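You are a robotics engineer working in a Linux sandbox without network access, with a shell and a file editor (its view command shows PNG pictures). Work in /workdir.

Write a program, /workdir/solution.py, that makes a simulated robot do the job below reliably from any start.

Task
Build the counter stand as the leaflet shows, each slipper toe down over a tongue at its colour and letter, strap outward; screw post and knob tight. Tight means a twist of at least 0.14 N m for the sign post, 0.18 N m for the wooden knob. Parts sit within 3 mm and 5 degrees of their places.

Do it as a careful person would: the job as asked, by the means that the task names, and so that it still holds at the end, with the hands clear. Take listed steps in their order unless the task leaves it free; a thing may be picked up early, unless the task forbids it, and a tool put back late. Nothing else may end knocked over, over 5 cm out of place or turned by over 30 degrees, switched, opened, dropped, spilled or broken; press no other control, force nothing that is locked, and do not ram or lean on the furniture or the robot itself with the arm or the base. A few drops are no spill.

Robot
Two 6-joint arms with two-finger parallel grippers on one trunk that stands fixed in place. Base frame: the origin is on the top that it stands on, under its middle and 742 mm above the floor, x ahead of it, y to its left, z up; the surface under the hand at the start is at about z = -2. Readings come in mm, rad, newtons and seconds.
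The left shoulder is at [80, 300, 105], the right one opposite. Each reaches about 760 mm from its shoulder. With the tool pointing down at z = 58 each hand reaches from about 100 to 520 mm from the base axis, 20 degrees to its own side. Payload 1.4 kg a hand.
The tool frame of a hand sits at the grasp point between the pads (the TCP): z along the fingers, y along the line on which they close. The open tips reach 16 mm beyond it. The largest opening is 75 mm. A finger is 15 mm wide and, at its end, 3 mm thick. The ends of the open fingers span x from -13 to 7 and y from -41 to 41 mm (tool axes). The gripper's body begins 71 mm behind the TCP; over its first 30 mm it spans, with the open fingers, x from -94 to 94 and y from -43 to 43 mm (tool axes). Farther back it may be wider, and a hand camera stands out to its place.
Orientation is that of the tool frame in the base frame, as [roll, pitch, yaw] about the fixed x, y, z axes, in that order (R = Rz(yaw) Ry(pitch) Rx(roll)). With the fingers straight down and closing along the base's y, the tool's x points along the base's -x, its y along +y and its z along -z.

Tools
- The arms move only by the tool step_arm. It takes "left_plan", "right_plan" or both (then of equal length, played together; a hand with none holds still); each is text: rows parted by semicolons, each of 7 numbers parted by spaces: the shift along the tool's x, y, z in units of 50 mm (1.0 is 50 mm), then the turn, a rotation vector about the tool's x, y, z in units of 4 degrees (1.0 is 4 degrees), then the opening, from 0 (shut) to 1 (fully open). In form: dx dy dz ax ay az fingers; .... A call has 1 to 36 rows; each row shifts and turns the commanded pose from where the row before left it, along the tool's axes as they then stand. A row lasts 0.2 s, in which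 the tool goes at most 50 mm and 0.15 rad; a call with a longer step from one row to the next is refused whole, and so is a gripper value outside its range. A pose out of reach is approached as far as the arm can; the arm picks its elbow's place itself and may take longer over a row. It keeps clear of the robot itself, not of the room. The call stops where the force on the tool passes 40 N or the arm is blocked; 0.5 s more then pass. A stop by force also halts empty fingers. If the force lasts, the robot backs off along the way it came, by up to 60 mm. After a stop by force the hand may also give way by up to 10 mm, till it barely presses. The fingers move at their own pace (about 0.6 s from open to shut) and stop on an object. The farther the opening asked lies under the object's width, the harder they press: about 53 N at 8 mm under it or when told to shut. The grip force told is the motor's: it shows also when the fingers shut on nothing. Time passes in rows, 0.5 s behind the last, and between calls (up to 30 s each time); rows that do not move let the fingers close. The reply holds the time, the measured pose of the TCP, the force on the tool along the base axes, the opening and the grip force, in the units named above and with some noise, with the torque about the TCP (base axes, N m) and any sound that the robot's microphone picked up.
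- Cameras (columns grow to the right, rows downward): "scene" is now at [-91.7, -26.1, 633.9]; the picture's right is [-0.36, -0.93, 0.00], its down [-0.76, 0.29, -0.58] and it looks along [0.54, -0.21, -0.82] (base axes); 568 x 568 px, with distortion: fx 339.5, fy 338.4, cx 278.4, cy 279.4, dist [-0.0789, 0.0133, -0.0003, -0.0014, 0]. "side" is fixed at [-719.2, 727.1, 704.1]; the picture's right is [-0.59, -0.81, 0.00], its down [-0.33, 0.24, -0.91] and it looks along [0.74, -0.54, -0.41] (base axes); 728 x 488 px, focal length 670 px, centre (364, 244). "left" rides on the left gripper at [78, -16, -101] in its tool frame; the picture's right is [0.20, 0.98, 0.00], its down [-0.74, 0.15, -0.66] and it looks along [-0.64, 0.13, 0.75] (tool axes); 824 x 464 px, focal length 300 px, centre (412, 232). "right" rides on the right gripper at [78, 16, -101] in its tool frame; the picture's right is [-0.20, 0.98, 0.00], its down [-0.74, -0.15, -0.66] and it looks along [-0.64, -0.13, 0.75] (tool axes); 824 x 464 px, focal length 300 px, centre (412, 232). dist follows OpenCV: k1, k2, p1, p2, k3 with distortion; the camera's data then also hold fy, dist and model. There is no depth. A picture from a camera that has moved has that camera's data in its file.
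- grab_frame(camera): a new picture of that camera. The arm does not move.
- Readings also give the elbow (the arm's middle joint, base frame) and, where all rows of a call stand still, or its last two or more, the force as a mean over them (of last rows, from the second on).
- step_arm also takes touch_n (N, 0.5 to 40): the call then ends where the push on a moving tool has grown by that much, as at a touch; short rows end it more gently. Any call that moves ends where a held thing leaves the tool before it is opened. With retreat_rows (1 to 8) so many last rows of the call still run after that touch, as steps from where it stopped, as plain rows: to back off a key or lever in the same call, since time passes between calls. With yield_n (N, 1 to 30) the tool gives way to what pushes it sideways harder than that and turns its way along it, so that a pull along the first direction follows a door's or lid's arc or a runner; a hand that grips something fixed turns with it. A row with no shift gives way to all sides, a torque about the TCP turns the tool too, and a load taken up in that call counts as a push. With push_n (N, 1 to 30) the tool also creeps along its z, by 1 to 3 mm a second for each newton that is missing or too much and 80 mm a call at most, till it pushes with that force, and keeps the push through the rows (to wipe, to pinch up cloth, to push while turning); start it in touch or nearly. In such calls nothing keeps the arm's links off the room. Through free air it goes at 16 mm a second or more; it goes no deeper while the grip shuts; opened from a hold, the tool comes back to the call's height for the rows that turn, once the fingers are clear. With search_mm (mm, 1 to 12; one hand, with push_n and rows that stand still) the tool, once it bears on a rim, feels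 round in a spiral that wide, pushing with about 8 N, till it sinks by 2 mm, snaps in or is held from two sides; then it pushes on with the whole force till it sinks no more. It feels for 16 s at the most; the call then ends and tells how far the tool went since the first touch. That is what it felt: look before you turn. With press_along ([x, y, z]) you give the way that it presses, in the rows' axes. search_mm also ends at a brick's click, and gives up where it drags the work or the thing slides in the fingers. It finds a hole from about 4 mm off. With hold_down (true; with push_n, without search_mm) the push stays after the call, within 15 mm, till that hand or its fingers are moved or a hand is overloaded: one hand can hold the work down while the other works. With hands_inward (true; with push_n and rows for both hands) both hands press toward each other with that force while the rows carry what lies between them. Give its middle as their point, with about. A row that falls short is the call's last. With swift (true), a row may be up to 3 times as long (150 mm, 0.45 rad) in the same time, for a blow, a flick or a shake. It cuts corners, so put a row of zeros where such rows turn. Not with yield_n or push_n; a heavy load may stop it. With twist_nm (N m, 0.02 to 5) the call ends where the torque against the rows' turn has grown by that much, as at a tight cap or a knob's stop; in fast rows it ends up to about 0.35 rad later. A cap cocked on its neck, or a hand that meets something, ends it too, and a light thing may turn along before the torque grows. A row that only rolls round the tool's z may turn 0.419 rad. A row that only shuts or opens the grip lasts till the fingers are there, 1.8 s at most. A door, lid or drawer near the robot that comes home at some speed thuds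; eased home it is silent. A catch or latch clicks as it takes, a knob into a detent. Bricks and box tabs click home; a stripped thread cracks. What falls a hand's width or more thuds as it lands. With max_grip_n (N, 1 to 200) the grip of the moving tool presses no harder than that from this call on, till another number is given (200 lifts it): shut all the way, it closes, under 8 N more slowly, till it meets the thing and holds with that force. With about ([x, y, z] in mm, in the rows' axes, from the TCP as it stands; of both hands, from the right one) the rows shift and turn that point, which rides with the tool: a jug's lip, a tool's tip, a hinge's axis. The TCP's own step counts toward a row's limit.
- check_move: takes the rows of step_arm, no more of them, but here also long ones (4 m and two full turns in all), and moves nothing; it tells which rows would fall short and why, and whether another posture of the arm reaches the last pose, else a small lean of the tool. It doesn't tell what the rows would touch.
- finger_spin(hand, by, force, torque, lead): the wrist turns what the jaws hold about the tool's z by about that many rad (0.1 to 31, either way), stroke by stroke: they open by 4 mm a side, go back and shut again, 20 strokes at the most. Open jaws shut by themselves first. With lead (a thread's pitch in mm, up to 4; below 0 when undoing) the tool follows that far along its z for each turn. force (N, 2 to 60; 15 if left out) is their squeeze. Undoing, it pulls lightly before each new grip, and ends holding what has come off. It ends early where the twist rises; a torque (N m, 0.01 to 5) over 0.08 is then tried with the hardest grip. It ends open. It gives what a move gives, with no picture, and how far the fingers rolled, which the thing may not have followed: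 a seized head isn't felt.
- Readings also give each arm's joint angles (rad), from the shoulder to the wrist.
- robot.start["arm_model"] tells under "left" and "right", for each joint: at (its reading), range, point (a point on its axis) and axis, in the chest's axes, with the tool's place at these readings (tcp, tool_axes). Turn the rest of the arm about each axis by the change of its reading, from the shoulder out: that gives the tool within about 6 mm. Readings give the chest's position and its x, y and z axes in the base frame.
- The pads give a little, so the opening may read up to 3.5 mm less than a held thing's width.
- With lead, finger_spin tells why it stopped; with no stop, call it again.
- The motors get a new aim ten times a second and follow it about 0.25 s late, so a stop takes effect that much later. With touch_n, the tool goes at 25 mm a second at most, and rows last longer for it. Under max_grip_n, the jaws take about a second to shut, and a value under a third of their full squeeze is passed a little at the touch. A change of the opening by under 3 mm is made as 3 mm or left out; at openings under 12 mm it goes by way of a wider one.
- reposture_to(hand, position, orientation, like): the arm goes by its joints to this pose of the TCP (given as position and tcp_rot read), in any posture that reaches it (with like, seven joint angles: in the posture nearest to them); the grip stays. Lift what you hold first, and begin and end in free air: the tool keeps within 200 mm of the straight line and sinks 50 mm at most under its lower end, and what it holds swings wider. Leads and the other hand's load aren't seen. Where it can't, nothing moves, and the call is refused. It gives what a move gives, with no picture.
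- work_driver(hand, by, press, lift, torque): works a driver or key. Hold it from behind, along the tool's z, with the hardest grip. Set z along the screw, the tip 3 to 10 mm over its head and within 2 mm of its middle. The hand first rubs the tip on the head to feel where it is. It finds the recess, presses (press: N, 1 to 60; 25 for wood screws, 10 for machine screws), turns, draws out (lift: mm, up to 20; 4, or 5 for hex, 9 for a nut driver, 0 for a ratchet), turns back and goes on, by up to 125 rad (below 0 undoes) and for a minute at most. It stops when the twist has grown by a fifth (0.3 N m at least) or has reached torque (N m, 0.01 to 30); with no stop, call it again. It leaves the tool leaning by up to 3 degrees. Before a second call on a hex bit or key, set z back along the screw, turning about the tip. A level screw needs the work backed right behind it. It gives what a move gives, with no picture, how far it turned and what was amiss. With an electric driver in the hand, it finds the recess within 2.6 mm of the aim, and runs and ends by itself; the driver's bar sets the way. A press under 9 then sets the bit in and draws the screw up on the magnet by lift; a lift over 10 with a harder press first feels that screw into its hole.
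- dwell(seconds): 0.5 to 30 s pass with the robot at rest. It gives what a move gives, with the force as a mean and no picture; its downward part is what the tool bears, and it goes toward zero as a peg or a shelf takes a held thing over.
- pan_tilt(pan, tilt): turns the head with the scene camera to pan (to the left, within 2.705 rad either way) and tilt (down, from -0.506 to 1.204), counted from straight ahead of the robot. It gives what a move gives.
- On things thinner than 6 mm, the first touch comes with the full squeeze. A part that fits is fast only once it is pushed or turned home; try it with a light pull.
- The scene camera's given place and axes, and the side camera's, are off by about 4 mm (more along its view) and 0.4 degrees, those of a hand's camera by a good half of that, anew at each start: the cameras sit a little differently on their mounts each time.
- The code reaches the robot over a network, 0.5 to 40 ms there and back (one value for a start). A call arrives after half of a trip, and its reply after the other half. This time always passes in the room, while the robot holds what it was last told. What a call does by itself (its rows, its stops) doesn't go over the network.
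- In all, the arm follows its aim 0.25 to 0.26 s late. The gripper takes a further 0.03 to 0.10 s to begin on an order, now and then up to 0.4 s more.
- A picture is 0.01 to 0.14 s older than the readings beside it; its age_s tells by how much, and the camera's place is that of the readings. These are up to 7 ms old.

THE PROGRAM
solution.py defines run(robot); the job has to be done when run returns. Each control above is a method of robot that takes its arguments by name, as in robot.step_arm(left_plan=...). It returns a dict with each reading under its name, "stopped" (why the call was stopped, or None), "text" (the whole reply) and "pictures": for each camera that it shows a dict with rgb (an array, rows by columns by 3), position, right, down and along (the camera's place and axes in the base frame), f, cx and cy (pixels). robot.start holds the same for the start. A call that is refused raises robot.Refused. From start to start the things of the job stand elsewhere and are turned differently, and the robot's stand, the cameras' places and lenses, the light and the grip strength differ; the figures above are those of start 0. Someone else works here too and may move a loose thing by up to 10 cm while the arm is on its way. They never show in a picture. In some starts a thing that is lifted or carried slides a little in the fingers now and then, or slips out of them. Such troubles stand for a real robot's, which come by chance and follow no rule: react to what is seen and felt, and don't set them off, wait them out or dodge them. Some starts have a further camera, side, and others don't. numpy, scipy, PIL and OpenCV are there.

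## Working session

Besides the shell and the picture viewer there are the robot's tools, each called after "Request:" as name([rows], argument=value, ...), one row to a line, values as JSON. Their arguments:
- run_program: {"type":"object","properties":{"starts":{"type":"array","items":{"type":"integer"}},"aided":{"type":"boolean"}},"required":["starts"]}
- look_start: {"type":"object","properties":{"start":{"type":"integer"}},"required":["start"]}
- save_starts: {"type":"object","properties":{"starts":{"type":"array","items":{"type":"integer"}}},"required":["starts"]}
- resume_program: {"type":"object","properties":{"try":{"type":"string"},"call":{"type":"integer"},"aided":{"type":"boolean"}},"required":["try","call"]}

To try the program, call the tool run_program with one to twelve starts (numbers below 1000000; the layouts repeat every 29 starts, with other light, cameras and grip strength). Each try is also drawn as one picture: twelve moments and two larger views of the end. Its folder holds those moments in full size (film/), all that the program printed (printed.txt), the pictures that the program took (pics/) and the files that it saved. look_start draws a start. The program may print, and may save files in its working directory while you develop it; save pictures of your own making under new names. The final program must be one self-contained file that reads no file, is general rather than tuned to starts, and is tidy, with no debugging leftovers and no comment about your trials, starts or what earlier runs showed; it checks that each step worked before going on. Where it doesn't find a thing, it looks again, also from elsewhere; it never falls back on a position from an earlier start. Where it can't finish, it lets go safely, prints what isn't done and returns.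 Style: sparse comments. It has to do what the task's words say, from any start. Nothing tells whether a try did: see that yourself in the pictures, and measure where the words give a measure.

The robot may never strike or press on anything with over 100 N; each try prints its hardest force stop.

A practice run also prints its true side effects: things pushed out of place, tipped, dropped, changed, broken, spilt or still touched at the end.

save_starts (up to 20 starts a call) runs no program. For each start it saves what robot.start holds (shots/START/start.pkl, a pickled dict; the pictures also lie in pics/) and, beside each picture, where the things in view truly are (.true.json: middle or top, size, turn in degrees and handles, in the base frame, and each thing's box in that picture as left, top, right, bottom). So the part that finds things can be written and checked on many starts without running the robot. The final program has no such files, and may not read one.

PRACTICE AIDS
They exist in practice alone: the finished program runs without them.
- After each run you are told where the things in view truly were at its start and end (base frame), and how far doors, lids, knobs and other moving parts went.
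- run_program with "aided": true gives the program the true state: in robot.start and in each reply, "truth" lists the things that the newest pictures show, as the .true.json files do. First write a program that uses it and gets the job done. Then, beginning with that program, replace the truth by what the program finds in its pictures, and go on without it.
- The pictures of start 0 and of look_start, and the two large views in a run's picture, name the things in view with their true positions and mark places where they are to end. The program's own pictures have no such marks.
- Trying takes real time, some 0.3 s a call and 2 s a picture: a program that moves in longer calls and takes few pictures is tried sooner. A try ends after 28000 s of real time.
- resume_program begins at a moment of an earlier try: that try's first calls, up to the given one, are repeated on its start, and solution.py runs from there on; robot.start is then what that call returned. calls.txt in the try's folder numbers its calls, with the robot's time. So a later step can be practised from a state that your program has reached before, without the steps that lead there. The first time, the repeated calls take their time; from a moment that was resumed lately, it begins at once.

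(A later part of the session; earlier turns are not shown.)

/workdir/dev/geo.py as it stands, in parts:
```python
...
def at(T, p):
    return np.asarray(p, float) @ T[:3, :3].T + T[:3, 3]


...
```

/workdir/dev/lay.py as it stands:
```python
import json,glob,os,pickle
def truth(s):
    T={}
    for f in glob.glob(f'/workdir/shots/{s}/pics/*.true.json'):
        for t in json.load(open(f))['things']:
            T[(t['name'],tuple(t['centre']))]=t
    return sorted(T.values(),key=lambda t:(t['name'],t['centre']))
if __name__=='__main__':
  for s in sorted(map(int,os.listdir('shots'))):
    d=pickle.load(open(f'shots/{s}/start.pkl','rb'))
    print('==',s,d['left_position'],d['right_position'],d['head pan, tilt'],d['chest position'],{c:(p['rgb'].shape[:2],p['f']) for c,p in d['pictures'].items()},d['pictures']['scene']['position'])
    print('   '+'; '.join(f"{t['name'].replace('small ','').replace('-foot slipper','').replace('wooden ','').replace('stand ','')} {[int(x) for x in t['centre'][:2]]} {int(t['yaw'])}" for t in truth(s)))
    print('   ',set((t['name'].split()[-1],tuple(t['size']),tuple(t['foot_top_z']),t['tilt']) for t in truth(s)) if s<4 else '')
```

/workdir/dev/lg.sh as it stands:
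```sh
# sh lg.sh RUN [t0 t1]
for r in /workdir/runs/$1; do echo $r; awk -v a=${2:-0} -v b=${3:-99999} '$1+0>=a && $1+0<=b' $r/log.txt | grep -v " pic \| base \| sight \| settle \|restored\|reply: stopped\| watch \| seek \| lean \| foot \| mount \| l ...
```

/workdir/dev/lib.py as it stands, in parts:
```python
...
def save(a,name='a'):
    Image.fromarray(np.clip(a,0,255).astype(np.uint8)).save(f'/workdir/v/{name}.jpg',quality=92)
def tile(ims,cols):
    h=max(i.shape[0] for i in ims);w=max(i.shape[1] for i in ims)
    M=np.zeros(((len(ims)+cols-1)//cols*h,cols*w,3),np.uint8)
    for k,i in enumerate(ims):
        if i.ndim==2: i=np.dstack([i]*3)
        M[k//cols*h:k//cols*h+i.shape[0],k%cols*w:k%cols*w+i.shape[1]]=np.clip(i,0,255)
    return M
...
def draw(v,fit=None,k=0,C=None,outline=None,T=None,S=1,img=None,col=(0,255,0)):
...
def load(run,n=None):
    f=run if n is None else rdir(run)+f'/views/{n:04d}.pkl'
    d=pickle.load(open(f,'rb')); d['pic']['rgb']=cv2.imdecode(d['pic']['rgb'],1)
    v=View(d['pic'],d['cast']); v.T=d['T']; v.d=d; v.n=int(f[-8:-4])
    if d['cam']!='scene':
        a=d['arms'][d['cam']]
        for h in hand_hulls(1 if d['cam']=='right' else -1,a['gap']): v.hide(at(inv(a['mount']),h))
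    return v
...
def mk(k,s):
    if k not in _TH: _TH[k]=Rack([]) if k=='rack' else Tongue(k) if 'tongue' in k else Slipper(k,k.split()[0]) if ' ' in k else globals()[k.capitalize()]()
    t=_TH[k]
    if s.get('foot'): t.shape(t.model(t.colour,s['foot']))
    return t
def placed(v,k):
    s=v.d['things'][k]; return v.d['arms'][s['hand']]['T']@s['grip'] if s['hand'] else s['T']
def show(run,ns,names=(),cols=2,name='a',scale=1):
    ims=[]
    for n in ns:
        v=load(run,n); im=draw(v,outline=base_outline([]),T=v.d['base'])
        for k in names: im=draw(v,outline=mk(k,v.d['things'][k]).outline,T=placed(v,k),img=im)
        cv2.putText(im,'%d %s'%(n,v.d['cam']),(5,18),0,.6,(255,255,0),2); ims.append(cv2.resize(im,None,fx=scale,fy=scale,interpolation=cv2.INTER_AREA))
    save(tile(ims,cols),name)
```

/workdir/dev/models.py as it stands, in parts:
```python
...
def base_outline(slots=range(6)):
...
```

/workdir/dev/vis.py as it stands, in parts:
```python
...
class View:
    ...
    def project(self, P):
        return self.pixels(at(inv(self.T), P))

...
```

```bash
cd /workdir/dev; for s in 2 6 18 3; do echo == $s; grep -h "MOUNTED.*slipper\|TRUE.*slipper\|lowered\|PASS.*slipper\|TAKE.*slipper" ../runs/026_start$s/log.txt | sed 's/-foot slipper//; s/ slipper//; s/small //' | awk '{ if ($2=="TAKE"||$2=="PASS") last=$0; else if ($2=="lowered") { n=split(last,a," "); print "  g:", a[8],a[9],a[10],a[11],a[12],a[13],a[14], "low", $3,$4,$5 } else print }' | head -n -6 | cut -c1-110 | awk '!($2=="TRUE" && seen[$3 $4]++)'; done; python3 -c "
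from lay import truth
print([t for t in truth(0) if 'slipper' in t['name']][0])"
```

```text
== 2
 575.3 MOUNTED orange 2 [-12.3 5.3 -12.9 10.6 3.9 -10.3]
 576.9 TRUE orange left 5 [72.5 12.5 81.0] yaw -5.00 tilt 79
  g: [0.4 -16.0 19.0] [0.00 0.17 -0.98] 57.00 low [0.2 -2.7 0.2]
 627.5 MOUNTED orange 1 [1.1 -0.6 9.8 -5.9 -1.6 -0.2]
 628.9 TRUE orange right 4 [95.3 0.3 79.0] yaw 0.00 tilt 96
  g: [15.0 -59.5 9.2] [-0.94 0.34 0.00] 18.40 low [0.07 -0.11 0.18]
 751.4 MOUNTED purple 2 [-9.9 2.0 2.6 0.2 -0.5 -6.7]
 752.9 TRUE purple left 1 [88.9 10.5 80.0] yaw 0.00 tilt 90
  g: [10.3 -66.3 9.2] [-0.64 0.77 0.00] 18.40 low [1.0 -16.3 0.7]
 834.9 MOUNTED purple 1 [4.2 1.5 6.3 -2.7 -0.6 2.4]
 836.4 TRUE purple right 0 [91.9 -3.8 80.0] yaw 2.00 tilt 93
  g: [-16.0 -54.0 9.2] [1.00 0.00 0.00] 18.40 low [0.53 0.93 0.80]
 925.9 MOUNTED teal 2 [6.6 1.1 5.9 -2.0 -0.0 3.0]
 927.4 TRUE teal right 2 [91.1 -6.7 80.0] yaw 0.00 tilt 92
  g: [0.4 -58.0 18.3] [0.00 0.34 -0.94] 54.00 low [-0.1 -1.6 -0.4]
 971.0 MOUNTED teal 1 [-3.2 0.1 8.8 -5.8 -0.3 -3.0]
 972.6 TRUE teal left 3 [94.3 4.1 79.0] yaw 1.00 tilt 96
== 6
  g: [-15.0 -59.5 9.2] [0.94 0.34 0.00] 18.40 low [-1.4 -0.1 0.3]
 572.4 MOUNTED orange 1 [13.7 2.3 1.7 0.2 -0.2 9.3]
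 573.9 TRUE orange right 4 [87.8 -14.0 79.0] yaw 0.00 tilt 90
  g: [0.4 -36.0 21.0] [0.00 0.77 -0.64] 55.50 low [-1.0 -6.1 0.7]
 663.6 MOUNTED orange 2 [-5.0 0.5 8.4 -5.9 1.4 -2.8]
 665.0 TRUE orange left 5 [94.8 4.2 78.0] yaw -1.00 tilt 96
  g: [13.9 -62.0 9.2] [-0.87 0.50 0.00] 18.40 low [-2.7 0.2 1.6]
 773.0 MOUNTED purple 1 [-8.8 -0.1 5.2 -1.6 -0.7 -6.5]
 774.5 TRUE purple left 1 [91.2 10.0 79.0] yaw 0.00 tilt 92
  g: [12.3 -64.3 9.2] [-0.77 0.64 0.00] 18.40 low [-9.3 -22.2 5.4]
 876.3 MOUNTED purple 2 [-11.3 1.4 7.5 -5.1 0.3 -9.5]
 877.9 TRUE purple right 0 [94.0 12.0 78.0] yaw -1.00 tilt 96
  g: [-15.8 -56.8 9.2] [0.98 0.17 0.00] 18.40 low [-0.85 0.33 -0.23]
 965.6 MOUNTED teal 1 [-11.2 1.3 6.0 -3.0 0.1 -12.8]
 967.1 TRUE teal right 2 [93.0 11.0 78.0] yaw 1.00 tilt 94
  g: [-15.8 -56.8 9.2] [0.98 0.17 0.00] 18.40 low [1.9 -58.3 3.3]
1062.7 MOUNTED teal 2 [5.6 -2.1 7.4 -4.5 -1.1 8.0]
1064.1 TRUE teal left 3 [93.0 -9.0 78.0] yaw 0.00 tilt 94
== 18
  g: [-15.0 -59.5 9.2] [0.94 0.34 0.00] 18.40 low [9.7 -32.2 1.6]
 647.5 MOUNTED orange 1 [13.0 2.4 1.5 0.9 0.4 8.9]
 649.1 TRUE orange right 4 [86.7 -13.5 79.0] yaw 0.00 tilt 90
  g: [0.4 22.0 19.0] [0.00 0.17 -0.98] 64.00 low [-1.6 -1.9 -0.3]
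 702.0 MOUNTED orange 2 [-8.4 1.2 0.4 -0.0 0.0 -4.8]
 703.4 TRUE orange left 5 [86.4 8.2 80.0] yaw 0.00 tilt 90
  g: [0.4 -58.0 10.0] [0.00 0.77 0.64] 54.00 low [1.0 -45.5 1.1]
 777.6 MOUNTED purple 1 [-13.1 1.7 8.5 -5.6 -0.6 -10.7]
 779.3 TRUE purple left 1 [95.0 13.3 77.0] yaw 0.00 tilt 95
  g: [10.3 -66.3 9.2] [-0.64 0.77 0.00] 18.40 low [-0.28 0.49 0.52]
 931.5 MOUNTED purple 2 [12.4 -0.0 8.5 -6.0 -3.3 11.9]
 932.9 TRUE purple right 0 [91.8 -13.4 76.0] yaw 4.00 tilt 94
  g: [-15.0 -59.5 9.2] [0.94 0.34 0.00] 18.40 low [0.5 -2.3 0.4]
1011.3 MOUNTED teal 1 [8.9 1.7 5.7 -1.7 0.1 5.5]
1012.9 TRUE teal right 2 [91.0 -9.8 79.0] yaw -1.00 tilt 92
  g: [-15.8 -56.8 9.2] [0.98 0.17 0.00] 18.40 low [-0.7 -29.8 -1.1]
1144.9 MOUNTED teal 2 [-10.1 0.3 4.1 -3.0 -0.7 -7.7]
1146.4 TRUE teal left 3 [91.7 8.8 78.0] yaw 0.00 tilt 94
== 3
  g: [0.4 -58.0 10.0] [0.00 -0.17 0.98] 54.00 low [1.2 0.1 -1.0]
 590.7 MOUNTED orange 1 [4.4 0.7 6.8 -4.4 1.5 3.0]
 592.1 TRUE orange right 4 [93.5 -8.0 79.0] yaw -2.00 tilt 95
  g: [0.4 -58.0 10.0] [0.00 0.64 0.77] 54.00 low [-0.7 -1.7 -0.6]
 667.8 MOUNTED orange 2 [-8.7 2.2 0.4 0.5 -0.7 -6.0]
 669.4 TRUE orange left 5 [87.7 9.7 80.0] yaw 1.00 tilt 90
  g: [-10.3 -66.3 9.2] [0.64 0.77 0.00] 18.40 low [-0.4 -1.8 0.8]
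 766.0 MOUNTED purple 2 [7.8 0.8 6.4 -3.4 0.2 5.4]
 767.6 TRUE purple right 0 [93.2 -9.4 79.0] yaw -1.00 tilt 93
  g: [0.4 22.0 18.3] [0.00 0.64 -0.77] 64.00 low [0.7 -1.9 0.9]
 859.4 MOUNTED purple 1 [1.8 0.0 5.0 -3.6 -1.7 0.4]
 860.8 TRUE purple left 1 [91.2 -2.3 80.0] yaw -1.00 tilt 93
  g: [13.9 -62.0 9.2] [-0.87 0.50 0.00] 18.40 low [-0.03 -0.57 0.13]
 950.8 MOUNTED teal 1 [-9.6 1.2 4.6 -1.5 0.2 -6.4]
 952.3 TRUE teal left 3 [89.8 9.6 80.0] yaw 0.00 tilt 91
  g: [0.4 -58.0 18.7] [0.00 0.64 -0.77] 54.00 low [0.4 -0.8 1.5]
1003.7 MOUNTED teal 2 [9.6 -0.2 6.5 -4.4 4.3 7.8]
1005.2 TRUE teal right 2 [91.7 -12.0 79.0] yaw -1.00 tilt 93
{'name': 'small orange left-foot slipper', 'centre': [428.0, 163.0, 22.0], 'size': [64.0, 161.0, 48.0], 'yaw': -172.0, 'tilt': 0, 'foot_top_z': [-2.0, 46.0], 'box': [112, 82, 342, 178]}
```

```bash
cd /workdir/dev; grep -n "CHECKPOINT" ../runs/026_start4/log.txt | tail -8; awk '$1+0>=1020 && $1+0<=1100' ../runs/026_start4/log.txt | grep -v " pic \| seek " | cut -c1-170 | head -70; sh lg.sh 026_start4 1100 1400 | grep -v feel | head -40
```

```text
842: 962.6 CHECKPOINT 551 the slipper at teal L cpu 71
898:1006.0 CHECKPOINT 579 the post cpu 74
1058:1200.8 CHECKPOINT 698 
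1227:1401.9 CHECKPOINT 825 
1229:1401.9 CHECKPOINT 825 
1380:1563.5 CHECKPOINT 929 
1382:1563.5 CHECKPOINT 929 
1526:1724.7 CHECKPOINT 1031 
1031.9 watch 901 294 3.02
1037.4   base right False 0 0.00 [0.00 0.00 0.00 0.00 0.00 0.00 0.00] 0.66
1037.4   base left True 51 0.98 [1.0 -1.7 0.2 -0.0 -0.0 -0.1 -0.0] 6.17
1037.4   sight post right True 47 0.95 20 [-0.6 1.4 0.2 0.6 0.1 0.0 0.0] 0.30
1037.4   sight post left True 61 0.92 11 [-7.2 -0.6 -0.3 -0.4 2.3 0.1 -0.3] 3.80
1039.3   base right False 0 0.00 [0.00 0.00 0.00 0.00 0.00 0.00 0.00] 3.80
1039.3   base left True 51 0.98 [0.22 -0.22 -0.36 0.05 0.01 -0.02 -0.04] 0.60
1039.3   sight post right True 31 0.93 8 [1.2 0.3 0.1 0.2 -0.4 0.0 -0.0] 0.49
1039.3   sight post left True 68 0.87 9 [-2.6 -0.8 0.1 -0.3 0.8 -0.0 -0.2] 1.23
1039.3 feel 1 4
1043.2    settle [1.00 -1.00 1.00 -1.00 -1.00 1.00] [1.3 -4.2 2.0 -3.0 3.2 -4.2] [7.2 -19.8 8.3 -24.9 1.4 7.8] [-0.8 -1.1 -1.1]
1045.3    settle [1.00 -1.00 1.00 -1.00 -1.00 1.00] [-0.9 -1.4 2.8 -3.1 -0.1 1.0] [6.3 -21.2 11.8 -28.8 1.3 8.8] [-0.21 0.17 0.25]
1048.4 seat 0 [2.5 1.8 -0.7] [2.7 0.1 4.0]
1050.2   base right False 0 0.00 [0.00 0.00 0.00 0.00 0.00 0.00 0.00] 1.23
1050.2   base left True 51 0.98 [0.16 -0.18 -0.32 0.05 0.01 -0.02 -0.03] 0.47
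1050.2   sight post right True 27 0.91 8 [-0.43 -0.01 0.11 0.06 0.11 0.00 0.03] 0.33
1050.2   sight post left True 73 0.87 10 [-3.1 -1.4 0.1 -0.4 1.0 -0.0 -0.2] 1.63
1050.2 feel 1 4
1054.3    settle [1.00 -1.00 1.00 -1.00 -1.00 1.00] [-1.6 -7.2 3.4 -4.3 0.4 -1.6] [4.5 -21.9 10.2 -27.5 -0.4 10.2] [-1.4 0.3 -1.5]
1056.4    settle [1.00 -1.00 1.00 -1.00 -1.00 1.00] [3.3 6.1 -4.7 0.4 1.8 -2.8] [7.8 -14.6 4.7 -26.3 1.4 7.4] [-0.7 -1.4 -0.0]
1058.5    settle [1.00 -1.00 1.00 -1.00 -1.00 1.00] [0.2 0.9 0.6 1.0 -2.9 -0.7] [6.7 -16.1 7.2 -25.4 -2.2 7.8] [0.11 0.75 0.89]
1060.6    settle [1.00 -1.00 1.00 -1.00 -1.00 1.00] [1.4 -0.8 -1.8 3.9 -2.7 -3.3] [9.5 -18.4 5.2 -21.9 -3.8 4.8] [-0.07 0.51 -0.20]
1063.7 seat 1 [3.7 -3.3 -0.5] [1.0 -0.8 2.2]
1065.4   base right False 0 0.00 [0.00 0.00 0.00 0.00 0.00 0.00 0.00] 1.63
1065.4   base left True 51 0.98 [0.10 -0.12 -0.28 0.05 0.01 -0.01 -0.03] 0.31
1065.4   sight post right True 27 0.89 8 [0.00 0.18 -0.01 0.10 -0.01 0.00 0.02] 0.20
1065.4   sight post left True 72 0.85 10 [-1.5 -1.0 -0.1 -0.3 0.5 -0.0 -0.2] 0.77
1065.4 feel 1 4
1069.3    settle [1.00 -1.00 1.00 -1.00 -1.00 1.00] [1.9 -6.7 7.0 -6.6 -2.6 -2.6] [8.4 -21.5 13.4 -30.3 -4.6 8.8] [-0.94 0.09 -0.09]
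1071.4    settle [1.00 -1.00 1.00 -1.00 -1.00 1.00] [-1.7 -1.4 5.6 -11.3 3.9 6.1] [6.4 -23.0 19.0 -41.6 -0.6 16.1] [-0.7 -1.3 0.0]
1073.5    settle [1.00 -1.00 1.00 -1.00 -1.00 1.00] [-0.5 1.8 -5.1 6.0 0.3 -2.8] [6.5 -20.6 11.6 -30.9 -1.9 9.7] [-0.10 0.37 -0.67]
1076.4 seat 2 [2.5 -0.6 -0.8] [-0.9 0.8 3.3]
1078.1   base right False 0 0.00 [0.00 0.00 0.00 0.00 0.00 0.00 0.00] 0.77
1078.1   base left True 51 0.98 [0.09 -0.12 -0.23 0.04 0.01 0.00 -0.03] 0.25
1078.1   sight post right True 27 0.91 8 [-0.08 0.39 0.02 0.17 0.01 0.00 0.03] 0.34
1078.1   sight post left True 69 0.86 10 [-3.7 -1.1 0.0 -0.4 1.1 -0.0 -0.2] 1.35
1078.1 feel 1 4
1082.0    settle [1.00 -1.00 1.00 -1.00 -1.00 1.00] [1.9 -3.9 3.2 -6.1 -1.1 -2.7] [8.8 -20.3 10.2 -27.2 -1.6 9.8] [-1.6 -0.4 -0.5]
1084.1    settle [1.00 -1.00 1.00 -1.00 -1.00 1.00] [-0.3 -3.3 4.6 -2.5 2.4 1.4] [7.6 -23.6 14.8 -29.7 0.8 11.2] [0.93 -0.46 0.13]
1086.2    settle [1.00 -1.00 1.00 -1.00 -1.00 1.00] [-1.2 2.4 -5.2 9.3 -2.3 -0.9] [6.6 -19.8 6.9 -18.6 -2.4 9.8] [0.9 1.2 0.0]
1088.3    settle [1.00 -1.00 1.00 -1.00 -1.00 1.00] [0.8 -3.2 6.3 -10.0 1.2 3.2] [7.9 -24.0 16.2 -33.1 -0.3 13.4] [-0.57 -0.93 0.16]
1091.4 seat 3 [2.9 2.1 -0.6] [1.5 -1.6 2.2]
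1093.1   base right False 0 0.00 [0.00 0.00 0.00 0.00 0.00 0.00 0.00] 1.35
1093.1   base left True 51 0.98 [0.15 -0.09 -0.26 0.04 0.01 -0.00 -0.02] 0.31
1093.1   sight post right True 27 0.91 8 [-0.70 0.02 0.20 0.04 0.19 -0.00 0.04] 0.28
1093.1   sight post left True 67 0.85 10 [-1.9 -1.0 0.2 -0.3 0.6 -0.0 -0.2] 0.90
1093.1 feel 1 4
1097.2    settle [1.00 -1.00 1.00 -1.00 -1.00 1.00] [1.1 -4.5 1.9 -3.0 0.3 -3.0] [7.2 -20.9 7.7 -24.0 -0.6 8.9] [-1.0 -0.4 -1.0]
1099.3    settle [1.00 -1.00 1.00 -1.00 -1.00 1.00] [-0.7 -3.5 1.3 -2.7 -3.8 5.3] [6.5 -24.3 9.6 -27.5 -5.9 14.2] [-0.29 0.58 -0.64]
/workdir/runs/026_start4
1102.2 seat 4 [0.5 1.9 -0.5] [1.2 0.0 2.5]
1114.9 seat 5 [3.5 -0.0 -1.1] [0.2 -1.9 3.6]
1129.9 seat 6 [2.6 -0.8 -0.8] [0.6 -1.1 3.2]
1140.7 seat 7 [1.8 1.3 -0.6] [3.4 -1.9 3.8]
1155.7 seat 8 [2.1 1.1 -0.8] [1.3 -0.4 2.9]
1170.7 seat 9 [1.7 0.3 -0.9] [2.0 -0.5 3.2]
1185.7 seat 10 [3.0 -0.8 -1.0] [0.3 -0.7 3.3]
1200.8 seat 11 [1.4 0.1 -1.1] [2.3 -1.7 3.5]
1200.8 CHECKPOINT 698 
1200.8 TROUBLE the post does not go onto its pin
1203.1 PASS post to left 224 [0.0 0.0 100.0] [-0.93 0.25 -0.26] 25 8.55 10.19
1224.4 closed 24.10 25 55.80 [0.2 0.2 -1.8] [-0.9 1.3 -0.6 -0.2 0.1 -0.4]
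1227.6 PASS post to right 137 [0.0 0.0 174.0] [0.68 -0.18 -0.71] 25 4.28 5.72
1240.8 closed 23.80 25 56.30 [0.3 1.2 -2.5] [0.39 -0.63 0.35 0.09 -0.12 0.07]
1268.0 seat 0 [-0.2 -2.3 -0.4] [1.3 -0.4 2.3]
1283.2 seat 1 [3.4 -1.4 -0.9] [3.3 -0.1 5.0]
1294.0 seat 2 [1.7 -1.6 -0.6] [0.5 0.5 2.2]
1302.8 seat 3 [0.38 -0.89 -0.56] [3.0 -1.1 3.0]
1311.4 seat 4 [0.79 -0.11 -0.64] [2.4 0.5 3.3]
1320.1 seat 5 [2.9 -0.2 -0.8] [1.8 -1.3 4.0]
1333.0 seat 6 [0.2 -1.6 -0.4] [-1.4 0.8 -0.2]
1348.0 seat 7 [2.1 -0.9 -0.6] [2.2 -1.7 3.9]
1360.9 seat 8 [-0.7 -2.4 -0.6] [2.6 0.1 4.2]
1376.1 seat 9 [3.8 -0.4 -0.9] [2.8 -1.2 3.9]
1391.0 seat 10 [0.78 0.36 -0.84] [-1.0 0.6 3.0]
```

```bash
cd /workdir/dev; cat lib.py; cat vis.py; awk '$1+0>=1036 && $1+0<=1095' ../runs/026_start4/log.txt | grep " pic " | head -8
```

```text
import os,sys,pickle,glob,time
for _f in 'geo kin plan vis models parts see arm scout carry job'.split():
    _p=f'/workdir/dev/{_f}.py'
    if os.path.exists(_p): exec(compile(open(_p).read(),_p,'exec'))
from PIL import Image
np.set_printoptions(precision=2,suppress=True,linewidth=170)
def save(a,name='a'):
    Image.fromarray(np.clip(a,0,255).astype(np.uint8)).save(f'/workdir/v/{name}.jpg',quality=92)
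def tile(ims,cols):
    h=max(i.shape[0] for i in ims);w=max(i.shape[1] for i in ims)
    M=np.zeros(((len(ims)+cols-1)//cols*h,cols*w,3),np.uint8)
    for k,i in enumerate(ims):
        if i.ndim==2: i=np.dstack([i]*3)
        M[k//cols*h:k//cols*h+i.shape[0],k%cols*w:k%cols*w+i.shape[1]]=np.clip(i,0,255)
    return M
def tget(tr,n): return [t for t in tr if n in t['name']]
def tpose(t): return pose(rz(t['yaw']*DEG),t['centre'])
def draw(v,fit=None,k=0,C=None,outline=None,T=None,S=1,img=None,col=(0,255,0)):
    im=cv2.resize(np.clip(v.rgb*np.where(v.hidden,.8,1)[...,None],0,255).astype(np.uint8),None,fx=S,fy=S,interpolation=cv2.INTER_CUBIC) if img is None else img
    C=v.T if C is None else C
    if T is None and fit is not None: T=fit.T
    def dots(uv,c):
        for u in np.clip((uv+.5)*S-.5,-99,9999): cv2.circle(im,tuple(u.round().astype(int)),1 if S>1 else 0,c,-1)
    if outline:
        M=inv(C)@T
        for g in outline(inv(M)[:3,3]): dots(v.pixels(at(M,g[1])),col)
    if fit is not None: dots(fit.hits,(255,0,0))
    return im
def rdir(run): return sorted(glob.glob(f'/workdir/runs/{run}*'),key=len)[0]
def load(run,n=None):
    f=run if n is None else rdir(run)+f'/views/{n:04d}.pkl'
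    d=pickle.load(open(f,'rb')); d['pic']['rgb']=cv2.imdecode(d['pic']['rgb'],1)
    v=View(d['pic'],d['cast']); v.T=d['T']; v.d=d; v.n=int(f[-8:-4])
    if d['cam']!='scene':
        a=d['arms'][d['cam']]
        for h in hand_hulls(1 if d['cam']=='right' else -1,a['gap']): v.hide(at(inv(a['mount']),h))
    return v
def tagged(run,tag):
    return [f for f in sorted(glob.glob(rdir(run)+'/views/*.pkl')) if tag in pickle.load(open(f,'rb'))['tag']]
def sends(run):
    f=open(rdir(run)+'/sends.pkl','rb'); S=[]
    while True:
        try: S.append(pickle.load(f))
        except EOFError: return S
def plot(series,w=400,h=260,title=''):
    im=np.full((h,w,3),255,np.uint8); X=np.concatenate([s[0] for s in series]);Y=np.concatenate([s[1] for s in series])
    x0,x1,y0,y1=X.min(),X.max()+1e-9,Y.min(),Y.max()+1e-9
    f=lambda x,y:(int(30+(x-x0)/(x1-x0)*(w-40)),int(h-18-(y-y0)/(y1-y0)*(h-36)))
    if y0<0<y1: cv2.line(im,f(x0,0),f(x1,0),(180,180,180))
    for k,s in enumerate(series):
        for x,y in zip(*s[:2]): cv2.circle(im,f(x,y),2,[(255,0,0),(0,0,255),(0,160,0),(200,120,0),(160,0,160),(0,160,160)][k%6],-1)
    for t,p in ((title,(w//3,12)),('%.3g'%y1,(0,20)),('%.3g'%y0,(0,h-20)),('%.3g'%x0,(25,h-3)),('%.3g'%x1,(w-45,h-3))): cv2.putText(im,t,p,0,.38,(0,0,0))
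    return im

_TH={}
def mk(k,s):
    if k not in _TH: _TH[k]=Rack([]) if k=='rack' else Tongue(k) if 'tongue' in k else Slipper(k,k.split()[0]) if ' ' in k else globals()[k.capitalize()]()
    t=_TH[k]
    if s.get('foot'): t.shape(t.model(t.colour,s['foot']))
    return t
def placed(v,k):
    s=v.d['things'][k]; return v.d['arms'][s['hand']]['T']@s['grip'] if s['hand'] else s['T']
def show(run,ns,names=(),cols=2,name='a',scale=1):
    ims=[]
    for n in ns:
        v=load(run,n); im=draw(v,outline=base_outline([]),T=v.d['base'])
        for k in names: im=draw(v,outline=mk(k,v.d['things'][k]).outline,T=placed(v,k),img=im)
        cv2.putText(im,'%d %s'%(n,v.d['cam']),(5,18),0,.6,(255,255,0),2); ims.append(cv2.resize(im,None,fx=scale,fy=scale,interpolation=cv2.INTER_AREA))
    save(tile(ims,cols),name)
# Pictures and model fitting.

HUES = {"orange": (26, 12, 0.42), "purple": (263, 28, 0.15), "teal": (176, 22, 0.24), "pink": (349, 18, 0.22),
        "wood": (32, 13, 0.25)}


def ramp(x, a, b):
    return np.clip((x - a) / (b - a), 0, 1)


def sample(img, uv):
    uv = np.clip(uv, -9, 9000).astype(np.float32)
    return cv2.remap(img, uv[..., 0], uv[..., 1], cv2.INTER_LINEAR, borderMode=cv2.BORDER_REPLICATE)


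def colour_cast(rgb):
    x = rgb[::4, ::4].reshape(-1, 3)
    x = np.log(x[(x.max(1) < 245) & (x.min(1) > 35)].astype(float))
    c, m = x - x.mean(1, keepdims=True), np.zeros(3)
    for r in (0.3, 0.15, 0.08, 0.08):
        near = np.linalg.norm(c - m, axis=1) < r
        if near.sum() > 50:
            m = np.median(c[near], 0)
    return m


class View:
    def __init__(self, pic, cast=None):
        rgb = np.asarray(pic["rgb"])
        self.rgb = rgb * np.exp(-(colour_cast(rgb) if cast is None else cast)).astype(np.float32)
        self.h, self.w = rgb.shape[:2]
        self.f = np.array([pic["f"], pic.get("fy", pic["f"])], float)
        self.c = np.array([pic["cx"], pic["cy"]], float) - 0.5
        self.dist = np.array(pic.get("dist", np.zeros(5)), float)
        self.told = self.T = pose(axes(pic["along"], np.array(pic["down"], float)), pic["position"])
        self.hidden = np.zeros((self.h, self.w), bool)
        self.soft = cv2.GaussianBlur(self.rgb, (0, 0), 0.7)
        self.hsv = cv2.cvtColor(cv2.GaussianBlur(self.rgb, (0, 0), 0.9), cv2.COLOR_RGB2HSV)
        self.maps = {}

    def map(self, name):
        """How much each pixel looks like the named colour."""
        if name not in self.maps:
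            h, s, v = np.moveaxis(self.hsv, -1, 0)
            if name in ("dark", "light"):
                m = np.log(self.soft.mean(2) + 8) * (1.5 if name == "light" else -1.5)
            else:
                hue, width, sat = HUES[name]
                m = ramp(np.abs((h - hue + 180) % 360 - 180), width * 1.3, width * 0.7)
                m = m * ramp(s, sat * 0.7, sat * 1.3) * ramp(v, 10, 24)
            self.maps[name] = m.astype(np.float32)
        return self.maps[name]

    def pixels(self, P):
        z = np.maximum(P[..., 2], 5.0)
        x, y = P[..., 0] / z, P[..., 1] / z
        if self.dist.any():
            k1, k2, p1, p2, k3 = self.dist
            r = np.minimum(x * x + y * y, 3.0)
            x, y = x * k + 2 * p1 * x * y + p2 * (r + 2 * x * x), y * k + 2 * p2 * x * y + p1 * (r + 2 * y * y)
        return np.stack([x, y], -1) * self.f + self.c

    def project(self, P):
        return self.pixels(at(inv(self.T), P))

    def rays(self, uv):
        xy = (np.asarray(uv, float).reshape(-1, 2) - self.c) / self.f
        if self.dist.any():
            xy = cv2.undistortPoints(xy[:, None], np.eye(3), self.dist)[:, 0]
        return np.column_stack([xy, np.ones(len(xy))]) @ self.T[:3, :3].T

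    def on_level(self, uv, z):
        d = self.rays(uv)
        return self.T[:3, 3] + d * ((z - self.T[2, 3]) / np.minimum(d[:, 2:], -1e-3))

    def shows(self, uv, edge=2):
        u, v = uv[..., 0], uv[..., 1]
        ok = (u >= edge) & (u < self.w - 1 - edge) & (v >= edge) & (v < self.h - 1 - edge)
        return ok & ~self.hidden[np.where(ok, v + 0.5, 0).astype(int), np.where(ok, u + 0.5, 0).astype(int)]

    def hide(self, P, grow=3, mask=None):
        """Leave out what lies behind the convex hull of these points (camera frame)."""
        if (P[:, 2] > 20).any():
            mask = self.hidden.view(np.uint8) if mask is None else mask
            hull = cv2.convexHull(np.clip(self.pixels(P), -4000, 4000).round().astype(np.int32))
            cv2.fillConvexPoly(mask, hull, 1)
            cv2.polylines(mask, [hull], True, 1, 2 * grow)


def match_edges(view, M, outline, reach):
    """Seek the picture's edge across each outline point. M places the model in the camera frame."""
    found, shown = [], 0
    steps = np.arange(-np.ceil(reach) - 3, np.ceil(reach) + 3.1, 0.5)
    for colour, P, along, out in outline(inv(M)[:3, 3]):
        C = at(M, P)
        uv = view.pixels(C)
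        t = view.pixels(C + 0.2 * along @ M[:3, :3].T) - uv
        t /= np.linalg.norm(t, axis=1, keepdims=True) + 1e-9
        n = t[:, ::-1] * [1, -1]
        n *= np.where(((view.pixels(C + 0.2 * out @ M[:3, :3].T) - uv) * n).sum(1) < 0, -1, 1)[:, None]
        keep = view.shows(uv) & (C[:, 2] > 20)
        if not keep.any():
            continue
        P, uv, t, n = P[keep], uv[keep], t[keep], n[keep]
        shown += len(P)
        line = uv[:, None] + steps[:, None] * n[:, None]
        rgb = sum(sample(view.soft, line + k * t[:, None]) for k in (-1, 0, 1)) / 3
        like = sample(view.map(colour), line)
        slope = np.linalg.norm(rgb[:, 6:-4] - rgb[:, 4:-6], axis=2)
        drop = np.clip(like[:, 1:-9] - like[:, 9:-1], 0, 1)[:, 1:-1]
        a, b, c = slope[:, :-2], slope[:, 1:-1], slope[:, 2:]
        s = steps[6:-6]
        score = np.sqrt(b) * drop * (drop > 0.15) * (b >= a) * (b > c) * np.exp(-0.7 * (s / reach) ** 2)
        k, i = score.argmax(1), np.arange(len(P))
        a, b, c = a[i, k], b[i, k], c[i, k]
        hit = uv + n * (s[k] + 0.25 * (a - c) / np.minimum(a - 2 * b + c, -1e-6))[:, None]
        ok = (score[i, k] > 0.3) & view.shows(hit)
        found.append((P[ok], hit[ok], n[ok]))
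    if not found:
        return np.zeros((0, 3)), np.zeros((0, 2)), np.zeros((0, 2)), 0
    return (*map(np.vstack, zip(*found)), shown)


def twist(x):
    return pose(rot(x[3:6]), x[:3])


def untwist(T):
    return np.r_[T[:3, 3], rotvec(T[:3, :3])]


def variance(spread, pivot=np.eye(4)):
    """Covariance of a pose that is unsure by spread (mm, degrees) along and about the axes of pivot."""
    J = np.array([untwist(pivot @ twist(d) @ inv(pivot)) for d in np.eye(6) * 1e-5]).T / 1e-5
    return J @ np.diag(np.square(np.multiply(spread, [1, 1, 1, DEG, DEG, DEG]))) @ J.T


class Fit:
    """Pose of a model whose outline best meets the picture's edges; prior is the covariance of the first guess."""

    def __init__(self, outline, view, guess, prior, reach=8):
        stiff = np.diag([0] * 6 + [1 / 0.4 ** 2])
        stiff[:6, :6] = np.linalg.inv(prior + variance([0.01] * 6))
        nudge = np.array([1e-2] * 3 + [1e-4] * 3 + [1e-2])
        x, M = np.zeros(7), inv(view.T) @ guess

        def misses(x):
            return ((view.pixels(at(M @ twist(x), P)) - hit) * n).sum(1) + x[6]

        for reach in [r for r in (24, 16, 10, 6, 4, 3, 2) if r <= max(reach * 1.3, 3)]:
            P, hit, n, self.shown = match_edges(view, M @ twist(x), outline, reach)
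            for scale in (0.8, 0.4, 0.3):
                r = misses(x)
                J = np.array([(misses(x + d) - r) / e for d, e in zip(np.diag(nudge), nudge)]).T
                w = 1 / (1 + (r / max(scale * reach, 0.6)) ** 2) ** 2 / max(1.0, 0.5 * reach) ** 2
                H = J.T @ (J * w[:, None]) + stiff
                x = x - np.linalg.solve(H, J.T @ (w * r) + stiff @ x)
        self.x, self.T, self.hits = x, guess @ twist(x), hit
        self.cover = np.linalg.inv(H)[:6, :6]
        self.info, self.pull = np.linalg.inv(self.cover) - stiff[:6, :6], (stiff @ x)[:6]
        self.met = float(np.exp(-0.5 * (misses(x) / 1.2) ** 2).sum())
        self.share = self.met / max(self.shown, 1)
        self.sharp = float(np.exp(-0.5 * (misses(x) / 0.6) ** 2).sum()) / max(self.shown, 1)
1037.4   pic 597 right the post
1037.4   pic 598 left the post
1039.3   pic 600 right the post
1039.3   pic 601 left the post
1050.2   pic 607 right the post
1050.2   pic 608 left the post
1065.4   pic 616 right the post
1065.4   pic 617 left the post
```

```bash
cd /workdir/dev; cat >> lib.py <<'E'
def zoom(run,ns,names,centre,half=70,S=4,cols=2,name='a',raw=False):
    ims=[]
    for n in ns:
        v=load(run,n); im=draw(v,S=S) if raw else draw(v,outline=base_outline([]),T=v.d['base'],S=S)
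        for k in names: im=draw(v,outline=mk(k,v.d['things'][k]).outline,T=placed(v,k),img=im,S=S)
        c=np.clip(v.project(centre(v)).round().astype(int),half,[v.w-half,v.h-half])
        im=im[(c[1]-half)*S:(c[1]+half)*S,(c[0]-half)*S:(c[0]+half)*S].copy()
        cv2.putText(im,'%d %s'%(n,v.d['cam']),(5,18),0,.6,(255,255,0),2); ims.append(im)
    save(tile(ims,cols),name)
E
python3 -c "
from lib import *
show('026_start4',[607,608],['post'],name='b')
zoom('026_start4',[607,608],['post'],lambda v:at(v.d['base'],[0,0,30]))"; cat models.py | head -100
```

```text
# Shapes of the parts (mm). An outline function takes the eye's place in the part's frame and gives groups of
# (colour, points, direction along the edge, direction out of the colour).

def polygon_edges(loop, step, trim=0.0):
    loop = np.array(loop, float)
    rows = []
    for a, b in zip(loop, np.roll(loop, -1, 0)):
        length, t = np.linalg.norm(b - a), unit(b - a)
        out = (a + b) / 2 - loop.mean(0)
        n = max(int((length - 2 * trim) / step), 1)
        for s in trim + (np.arange(n) + 0.5) / n * (length - 2 * trim):
            rows.append([a + s * t, t, unit(out - out.dot(t) * t)])
    return tuple(np.moveaxis(np.array(rows), 1, 0))


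def corners(lo, hi):
    return np.array([[x, y, z] for x in (lo[0], hi[0]) for y in (lo[1], hi[1]) for z in (lo[2], hi[2])], float)


def ring(radius, z, n):
    a = np.arange(n) * 2 * np.pi / n
    out = np.column_stack([np.cos(a), np.sin(a), 0 * a])
    return out * radius + [0, 0, z], np.cross(UP, out), out


# The stand's frame lies in the middle of the base's top, x toward the first place.
PLACES = [("purple", "R"), ("purple", "L"), ("teal", "R"), ("teal", "L"), ("orange", "R"), ("orange", "L")]
BASE_R, BASE_H, SLOT_R = 125.0, 28.0, 82.0


def patch(k, r0, r1, half, step, z=0.0):
    return polygon_edges(at(pose(rz(k * 60 * DEG)), [[r0, -half, z], [r1, -half, z], [r1, half, z], [r0, half, z]]),
                         step, 2)


LABEL_EDGES = [(c, *map(np.vstack, zip(*[patch(k, 94, 118, 24, 5, 0.3) for k in range(6) if PLACES[k][0] == c])))
               for c in ("purple", "teal", "orange")]
SLOT_EDGES = [patch(k, SLOT_R - 2.4, SLOT_R + 2.4, 18.4, 4) for k in range(6)]


def base_outline(slots=range(6)):
    def outline(eye):
        P, t, out = ring(BASE_R - 0.15, 0, 120)
        far = ((eye - P) * out).sum(1) < 0
        groups = LABEL_EDGES + [("light", P[far], t[far], out[far])]
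        if len(slots):
            groups.append(("dark", *map(np.vstack, zip(*[SLOT_EDGES[k] for k in slots]))))
        return groups
    return outline


# Finger edges of the right hand, y from the pad outward; the left hand is its mirror image.
FINGER_EDGES = {
    1: [([-13.9, -0.2, 8.9], [-42.1, 1.0, -31.0], -1), ([7.7, 1.9, 12.3], [7.7, 5.7, -8.7], 1),
        ([8.1, 7.1, -15.6], [8.1, 19.2, -44.5], 1)],
    -1: [([-13.6, 0.8, 8.7], [-42.5, 1.0, -30.6], -1), ([8.1, 1.45, 12.3], [8.1, 5.25, -8.7], 1),
         ([8.4, 6.6, -15.8], [8.4, 18.7, -44.7], 1), ([-0.1, 0.2, 15.4], [-7.8, 0.2, 12.1], -1)]}


def finger_outline(side, gap):
    rows = []
    for s, edges in FINGER_EDGES.items():
        flip = np.array([1, s * side, 1])
        for a, b, out in edges:
            a, b = (np.array([a, b]) + [0, gap / 2, 0]) * flip
            if out > 0 or gap > 40:
                rows += [[p, unit(b - a), flip * [0, out, 0]] for p in np.linspace(a, b, int(np.linalg.norm(b - a) / 1.5))]
    return lambda eye: [("dark", *np.moveaxis(np.array(rows), 1, 0))]


def hand_hulls(side, gap):
    tip = [[8, 0, 16], [8, 2, 16], [-10, 0, 14], [-10, 2, 14], [8, 0, -12], [8, 6, -12], [-29, 0, -12], [-29, 6, -12]]
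    hulls = [corners([-75, -46, -130], [-14, 46, -71])]
    for s, z in ((1, -62), (-1, -71)):
        root = tip[4:] + [[8, 21, -49], [9, 21, z], [10, 0, z], [-71, 0, -71], [-71, 21, -71]]
        plate = corners([-75, 0, -82], [-25, 21, -64]) if s > 0 else corners([-30, -31, -72], [8, 21, -63])
        hulls += [(np.array(h) + [0, gap / 2, 0]) * [1, s * side, 1] for h in (tip, root, plate)]
    return hulls


def silhouette(pieces, step=2.5):
    """Outline function of a union of convex pieces, each a colour and its corner points."""
    def outline(eye):
        rims = []
        for colour, P in pieces:
            z = unit(P.mean(0) - eye)
            C = (P - eye) @ axes(z, np.roll(z, 1) * [1, -1, 0.5] + 0.01)
            flat = (C[:, :2] / np.maximum(C[:, 2:], 1)).astype(np.float32)
            loop = P[cv2.convexHull(flat, returnPoints=False)[:, 0]]
            side = np.roll(loop, -1, 0) - loop
            out = np.cross(side, loop - eye)
            out /= np.linalg.norm(out, axis=1, keepdims=True) + 1e-12
            rims.append((colour, loop, side, out * -np.sign(out @ z)[:, None]))
        groups = []
        for k, (colour, loop, side, out) in enumerate(rims):
            length = np.linalg.norm(side, axis=1)
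            ends = np.cumsum(length)
            s = np.arange(step / 2, ends[-1], step)
            i = np.searchsorted(ends, s)
            along = side[i] / length[i, None]
```

View /workdir/v/b.jpg

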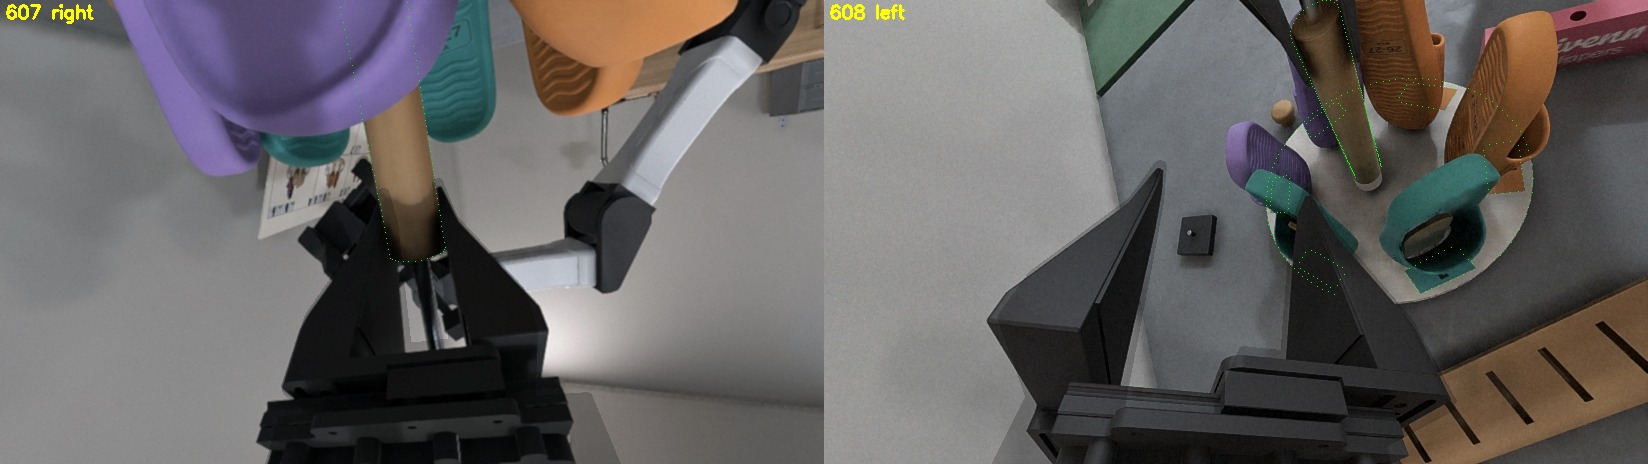

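View /workdir/v/a.jpg

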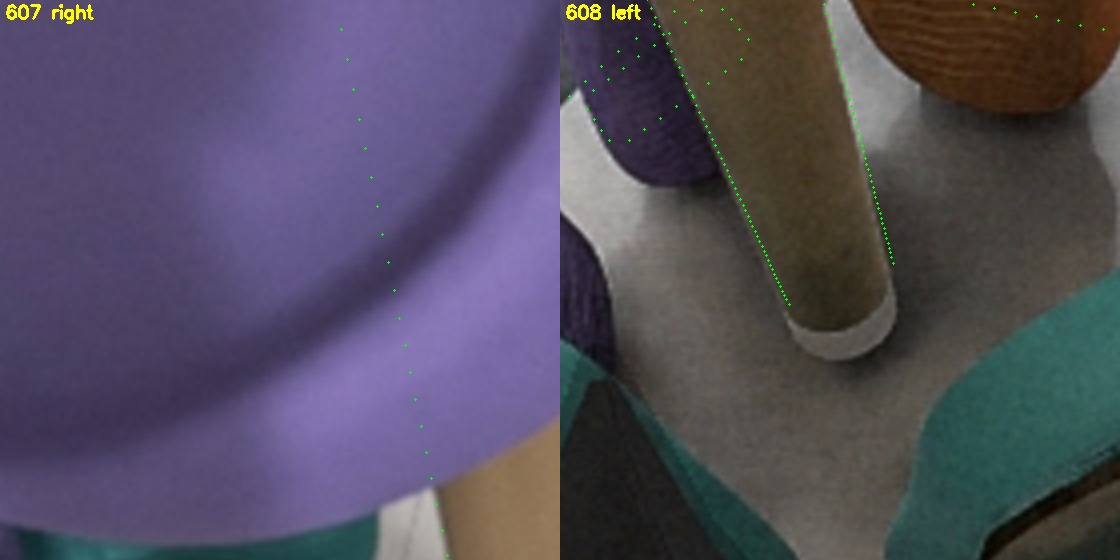

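```bash
cd /workdir/dev; for s in 2 6 9 18 3; do echo "$s: slots $(grep -c ' slot ' ../runs/026_start$s/log.txt) seats $(grep ' seat \|CHECKPOINT.*the [psk][oin]' ../runs/026_start$s/log.txt | awk '{printf "%s ", ($2=="seat")?$3:$5}')"; done; L() { awk -v a=$2 -v b=$3 '$1+0>=a && $1+0<=b' ../runs/$1/log.txt | grep -v " seek \| base \| settle " | cut -c1-150; echo; }; L 026_start2 545 573 | tail -22; L 026_start2 1318 1343 | tail -16;  L 026_start9 578 595 | tail -16
```

```text
2: slots 6 seats post 0 1 2 3 4 5 6 7 8 sign 0 knob 0 
6: slots 7 seats post 0 sign 0 knob 0 
9: slots 6 seats post 0 sign 0 knob 0 
18: slots 6 seats post 0 1 2 3 4 5 6 7 8 9 10 11 0 1 sign 0 1 knob 0 1 
3: slots 7 seats post 0 1 2 sign 0 knob 0 1 
 553.2   pic 316 left the slipper at orange L
 553.2   sight orange slipper 2 right True 131 0.92 27 [-0.1 -0.0 1.2 -0.4 -0.7 0.1 0.4] 1.01
 553.2   sight orange slipper 2 left True 107 0.90 9 [0.25 -0.20 -0.06 0.25 -0.17 -0.26 0.21] 1.85
 553.2 bring orange slipper 2 right 1.05
 559.5 watch 901 349 1.93
 563.8   pic 321 right the slipper at orange L
 563.8   pic 322 left the slipper at orange L
 563.8   sight tongue 2 right False 0 0.00 6 [0.00 0.00 0.00 0.00 0.00 0.00 0.00] 3.10
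 563.8   sight tongue 2 left True 90 0.95 8 [-0.06 -0.19 0.01 0.08 0.02 -0.58 -0.65] 5.17
 563.8   sight orange slipper 2 right True 106 0.93 27 [0.45 -0.09 0.24 0.72 -0.73 -0.05 -0.02] 0.40
 563.8   sight orange slipper 2 left True 146 0.85 6 [-0.3 0.7 -2.4 1.1 -0.3 0.1 -0.3] 6.38
 565.9   pic 324 right the slipper at orange L
 565.9   pic 325 left the slipper at orange L
 565.9   sight tongue 2 right False 0 0.00 6 [0.00 0.00 0.00 0.00 0.00 0.00 0.00] 1.74
 565.9   sight tongue 2 left True 90 0.94 6 [-0.02 -0.12 -0.01 -0.05 0.01 -0.54 -0.62] 4.57
 565.9   sight orange slipper 2 right True 106 0.93 13 [0.11 -0.04 0.23 -0.05 -0.03 -0.03 0.19] 0.40
 565.9   sight orange slipper 2 left True 148 0.88 6 [-0.05 0.31 -0.39 0.23 -0.76 0.27 -0.56] 3.68
 565.9    reply: stopped in row 25 (right hand) the held thing left the tool; the commanded pose is now the measured one
 571.9 right stopped in row 25 (right hand): the held thing left the tool; the commanded pose is now the measured one
 571.9 CHECKPOINT 326 
 571.9 TROUBLE the orange slipper 2 slipped out of the fingers

1319.0   pic 724 right the sign
1319.0   sight sign right True 103 0.91 39 [-0.04 -0.47 0.33 0.11 0.02 0.19 0.16] 1.29
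1324.7 closed 19.40 20 58.10 [2.6 0.9 -3.4] [2.9 1.5 -0.9 -0.5 0.3 -0.2]
1326.4 bring sign right inf
1326.4 PASS sign to left 18 [-40.0 0.0 34.0] [1.00 0.00 -0.00] 20 3.90 6.00
1342.7   pic 734 right the sign
1342.7   pic 735 left the sign
1342.7   sight sign right False 59 0.49 23 [0.0 1.8 -0.2 1.2 -0.0 -0.2 0.0] 2.43
1342.7   sight sign left False 130 0.10 27 [2.7 0.2 -3.7 -0.2 -3.9 0.5 -0.0] 2.43
1342.7   sight sign right False 59 0.49 57 [-0.1 1.8 -0.4 2.1 0.2 -0.2 0.0] 2.43
1342.7   sight sign left False 130 0.12 77 [3.4 0.2 -5.5 -0.5 -5.8 0.5 -0.0] 2.43
1342.7 CHECKPOINT 735 
1342.7 TROUBLE the sign is not in the hand as expected
1342.7 bring sign right inf
1342.7 PASS sign to left 20 [-40.0 0.0 34.0] [0.98 0.00 -0.17] 20 3.89 5.56

 578.8 closed 45.50 54.00 3.90 [0.8 -0.7 -2.6] [1.0 0.4 -1.3 -0.0 0.1 0.1]
 580.6 bring orange slipper 1 right 0.47
 590.6 watch 712 145 1.84
 594.8   pic 344 right the slipper at orange R
 594.8   pic 345 left the slipper at orange R
 594.8   sight tongue 6 right False 0 0.00 6 [0.00 0.00 0.00 0.00 0.00 0.00 0.00] 0.63
 594.8   sight tongue 6 left True 90 0.91 8 [-0.01 0.19 0.06 0.47 0.10 -0.25 -0.20] 1.91
 594.8   sight orange slipper 1 right False 77 0.46 28 [-2.2 6.4 -0.2 0.1 -0.3 2.8 -0.0] 1.91
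 594.8   sight orange slipper 1 left False 115 0.00 28 [0.00 0.00 0.00 0.00 0.00 0.00 0.00] 1.91
 594.8   sight orange slipper 1 right False 94 0.45 83 [-1.2 0.0 -23.6 -18.8 0.7 1.2 -0.0] 1.91
 594.8   sight orange slipper 1 left False 115 0.00 80 [0.00 0.00 0.00 0.00 0.00 0.00 0.00] 1.91
 594.8 CHECKPOINT 345 
 594.8 TROUBLE the orange slipper 1 is not in the hand as expected
 594.8 bring orange slipper 1 right 0.47
```

```bash
cd /workdir/dev; python3 -c "
from lib import *
import numpy as np
ims=[]
for r,ns,k in (('026_start2',[324,325],['orange slipper 2','tongue 2']),('026_start2',[734,735],['sign']),('026_start9',[344,345],['orange slipper 1'])):
    show(r,ns,k,scale=.85); ims.append(np.array(Image.open('/workdir/v/a.jpg')))
save(tile(ims,1))"; sh lg.sh 026_start2 500 552 | tail -7; sh lg.sh 026_start9 560 580
```

```text
/workdir/runs/026_start2
 513.2 closed 52.20 64.00 5.10 [-0.3 -1.1 -1.3] [0.20 0.22 0.11 -0.19 0.29 -0.03]
 514.9 PASS orange slipper 2 to right 12 [0.4 -58.0 28.0] [0.00 0.87 -0.50] 54.00 5.56 8.16
 542.1 right stopped in row 2 the held thing left the tool
 544.4 closed 37.20 54.00 7.20 [1.0 -0.3 -2.2] [0.1 -0.5 1.6 0.1 0.0 -0.1]
/workdir/runs/026_start9
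 560.7 TRUE small orange left-foot slipper 5 [92.2 10.4 79.0] yaw 1.00 tilt 92
 560.7 CHECKPOINT 327 the slipper at orange R cpu 43
 561.9 TAKE orange slipper 1 right grasp 8 [0.4 -58.0 18.7] [0.00 0.64 -0.77] 54.00 cost 1.10 0.00
 578.8 closed 45.50 54.00 3.90 [0.8 -0.7 -2.6] [1.0 0.4 -1.3 -0.0 0.1 0.1]
```

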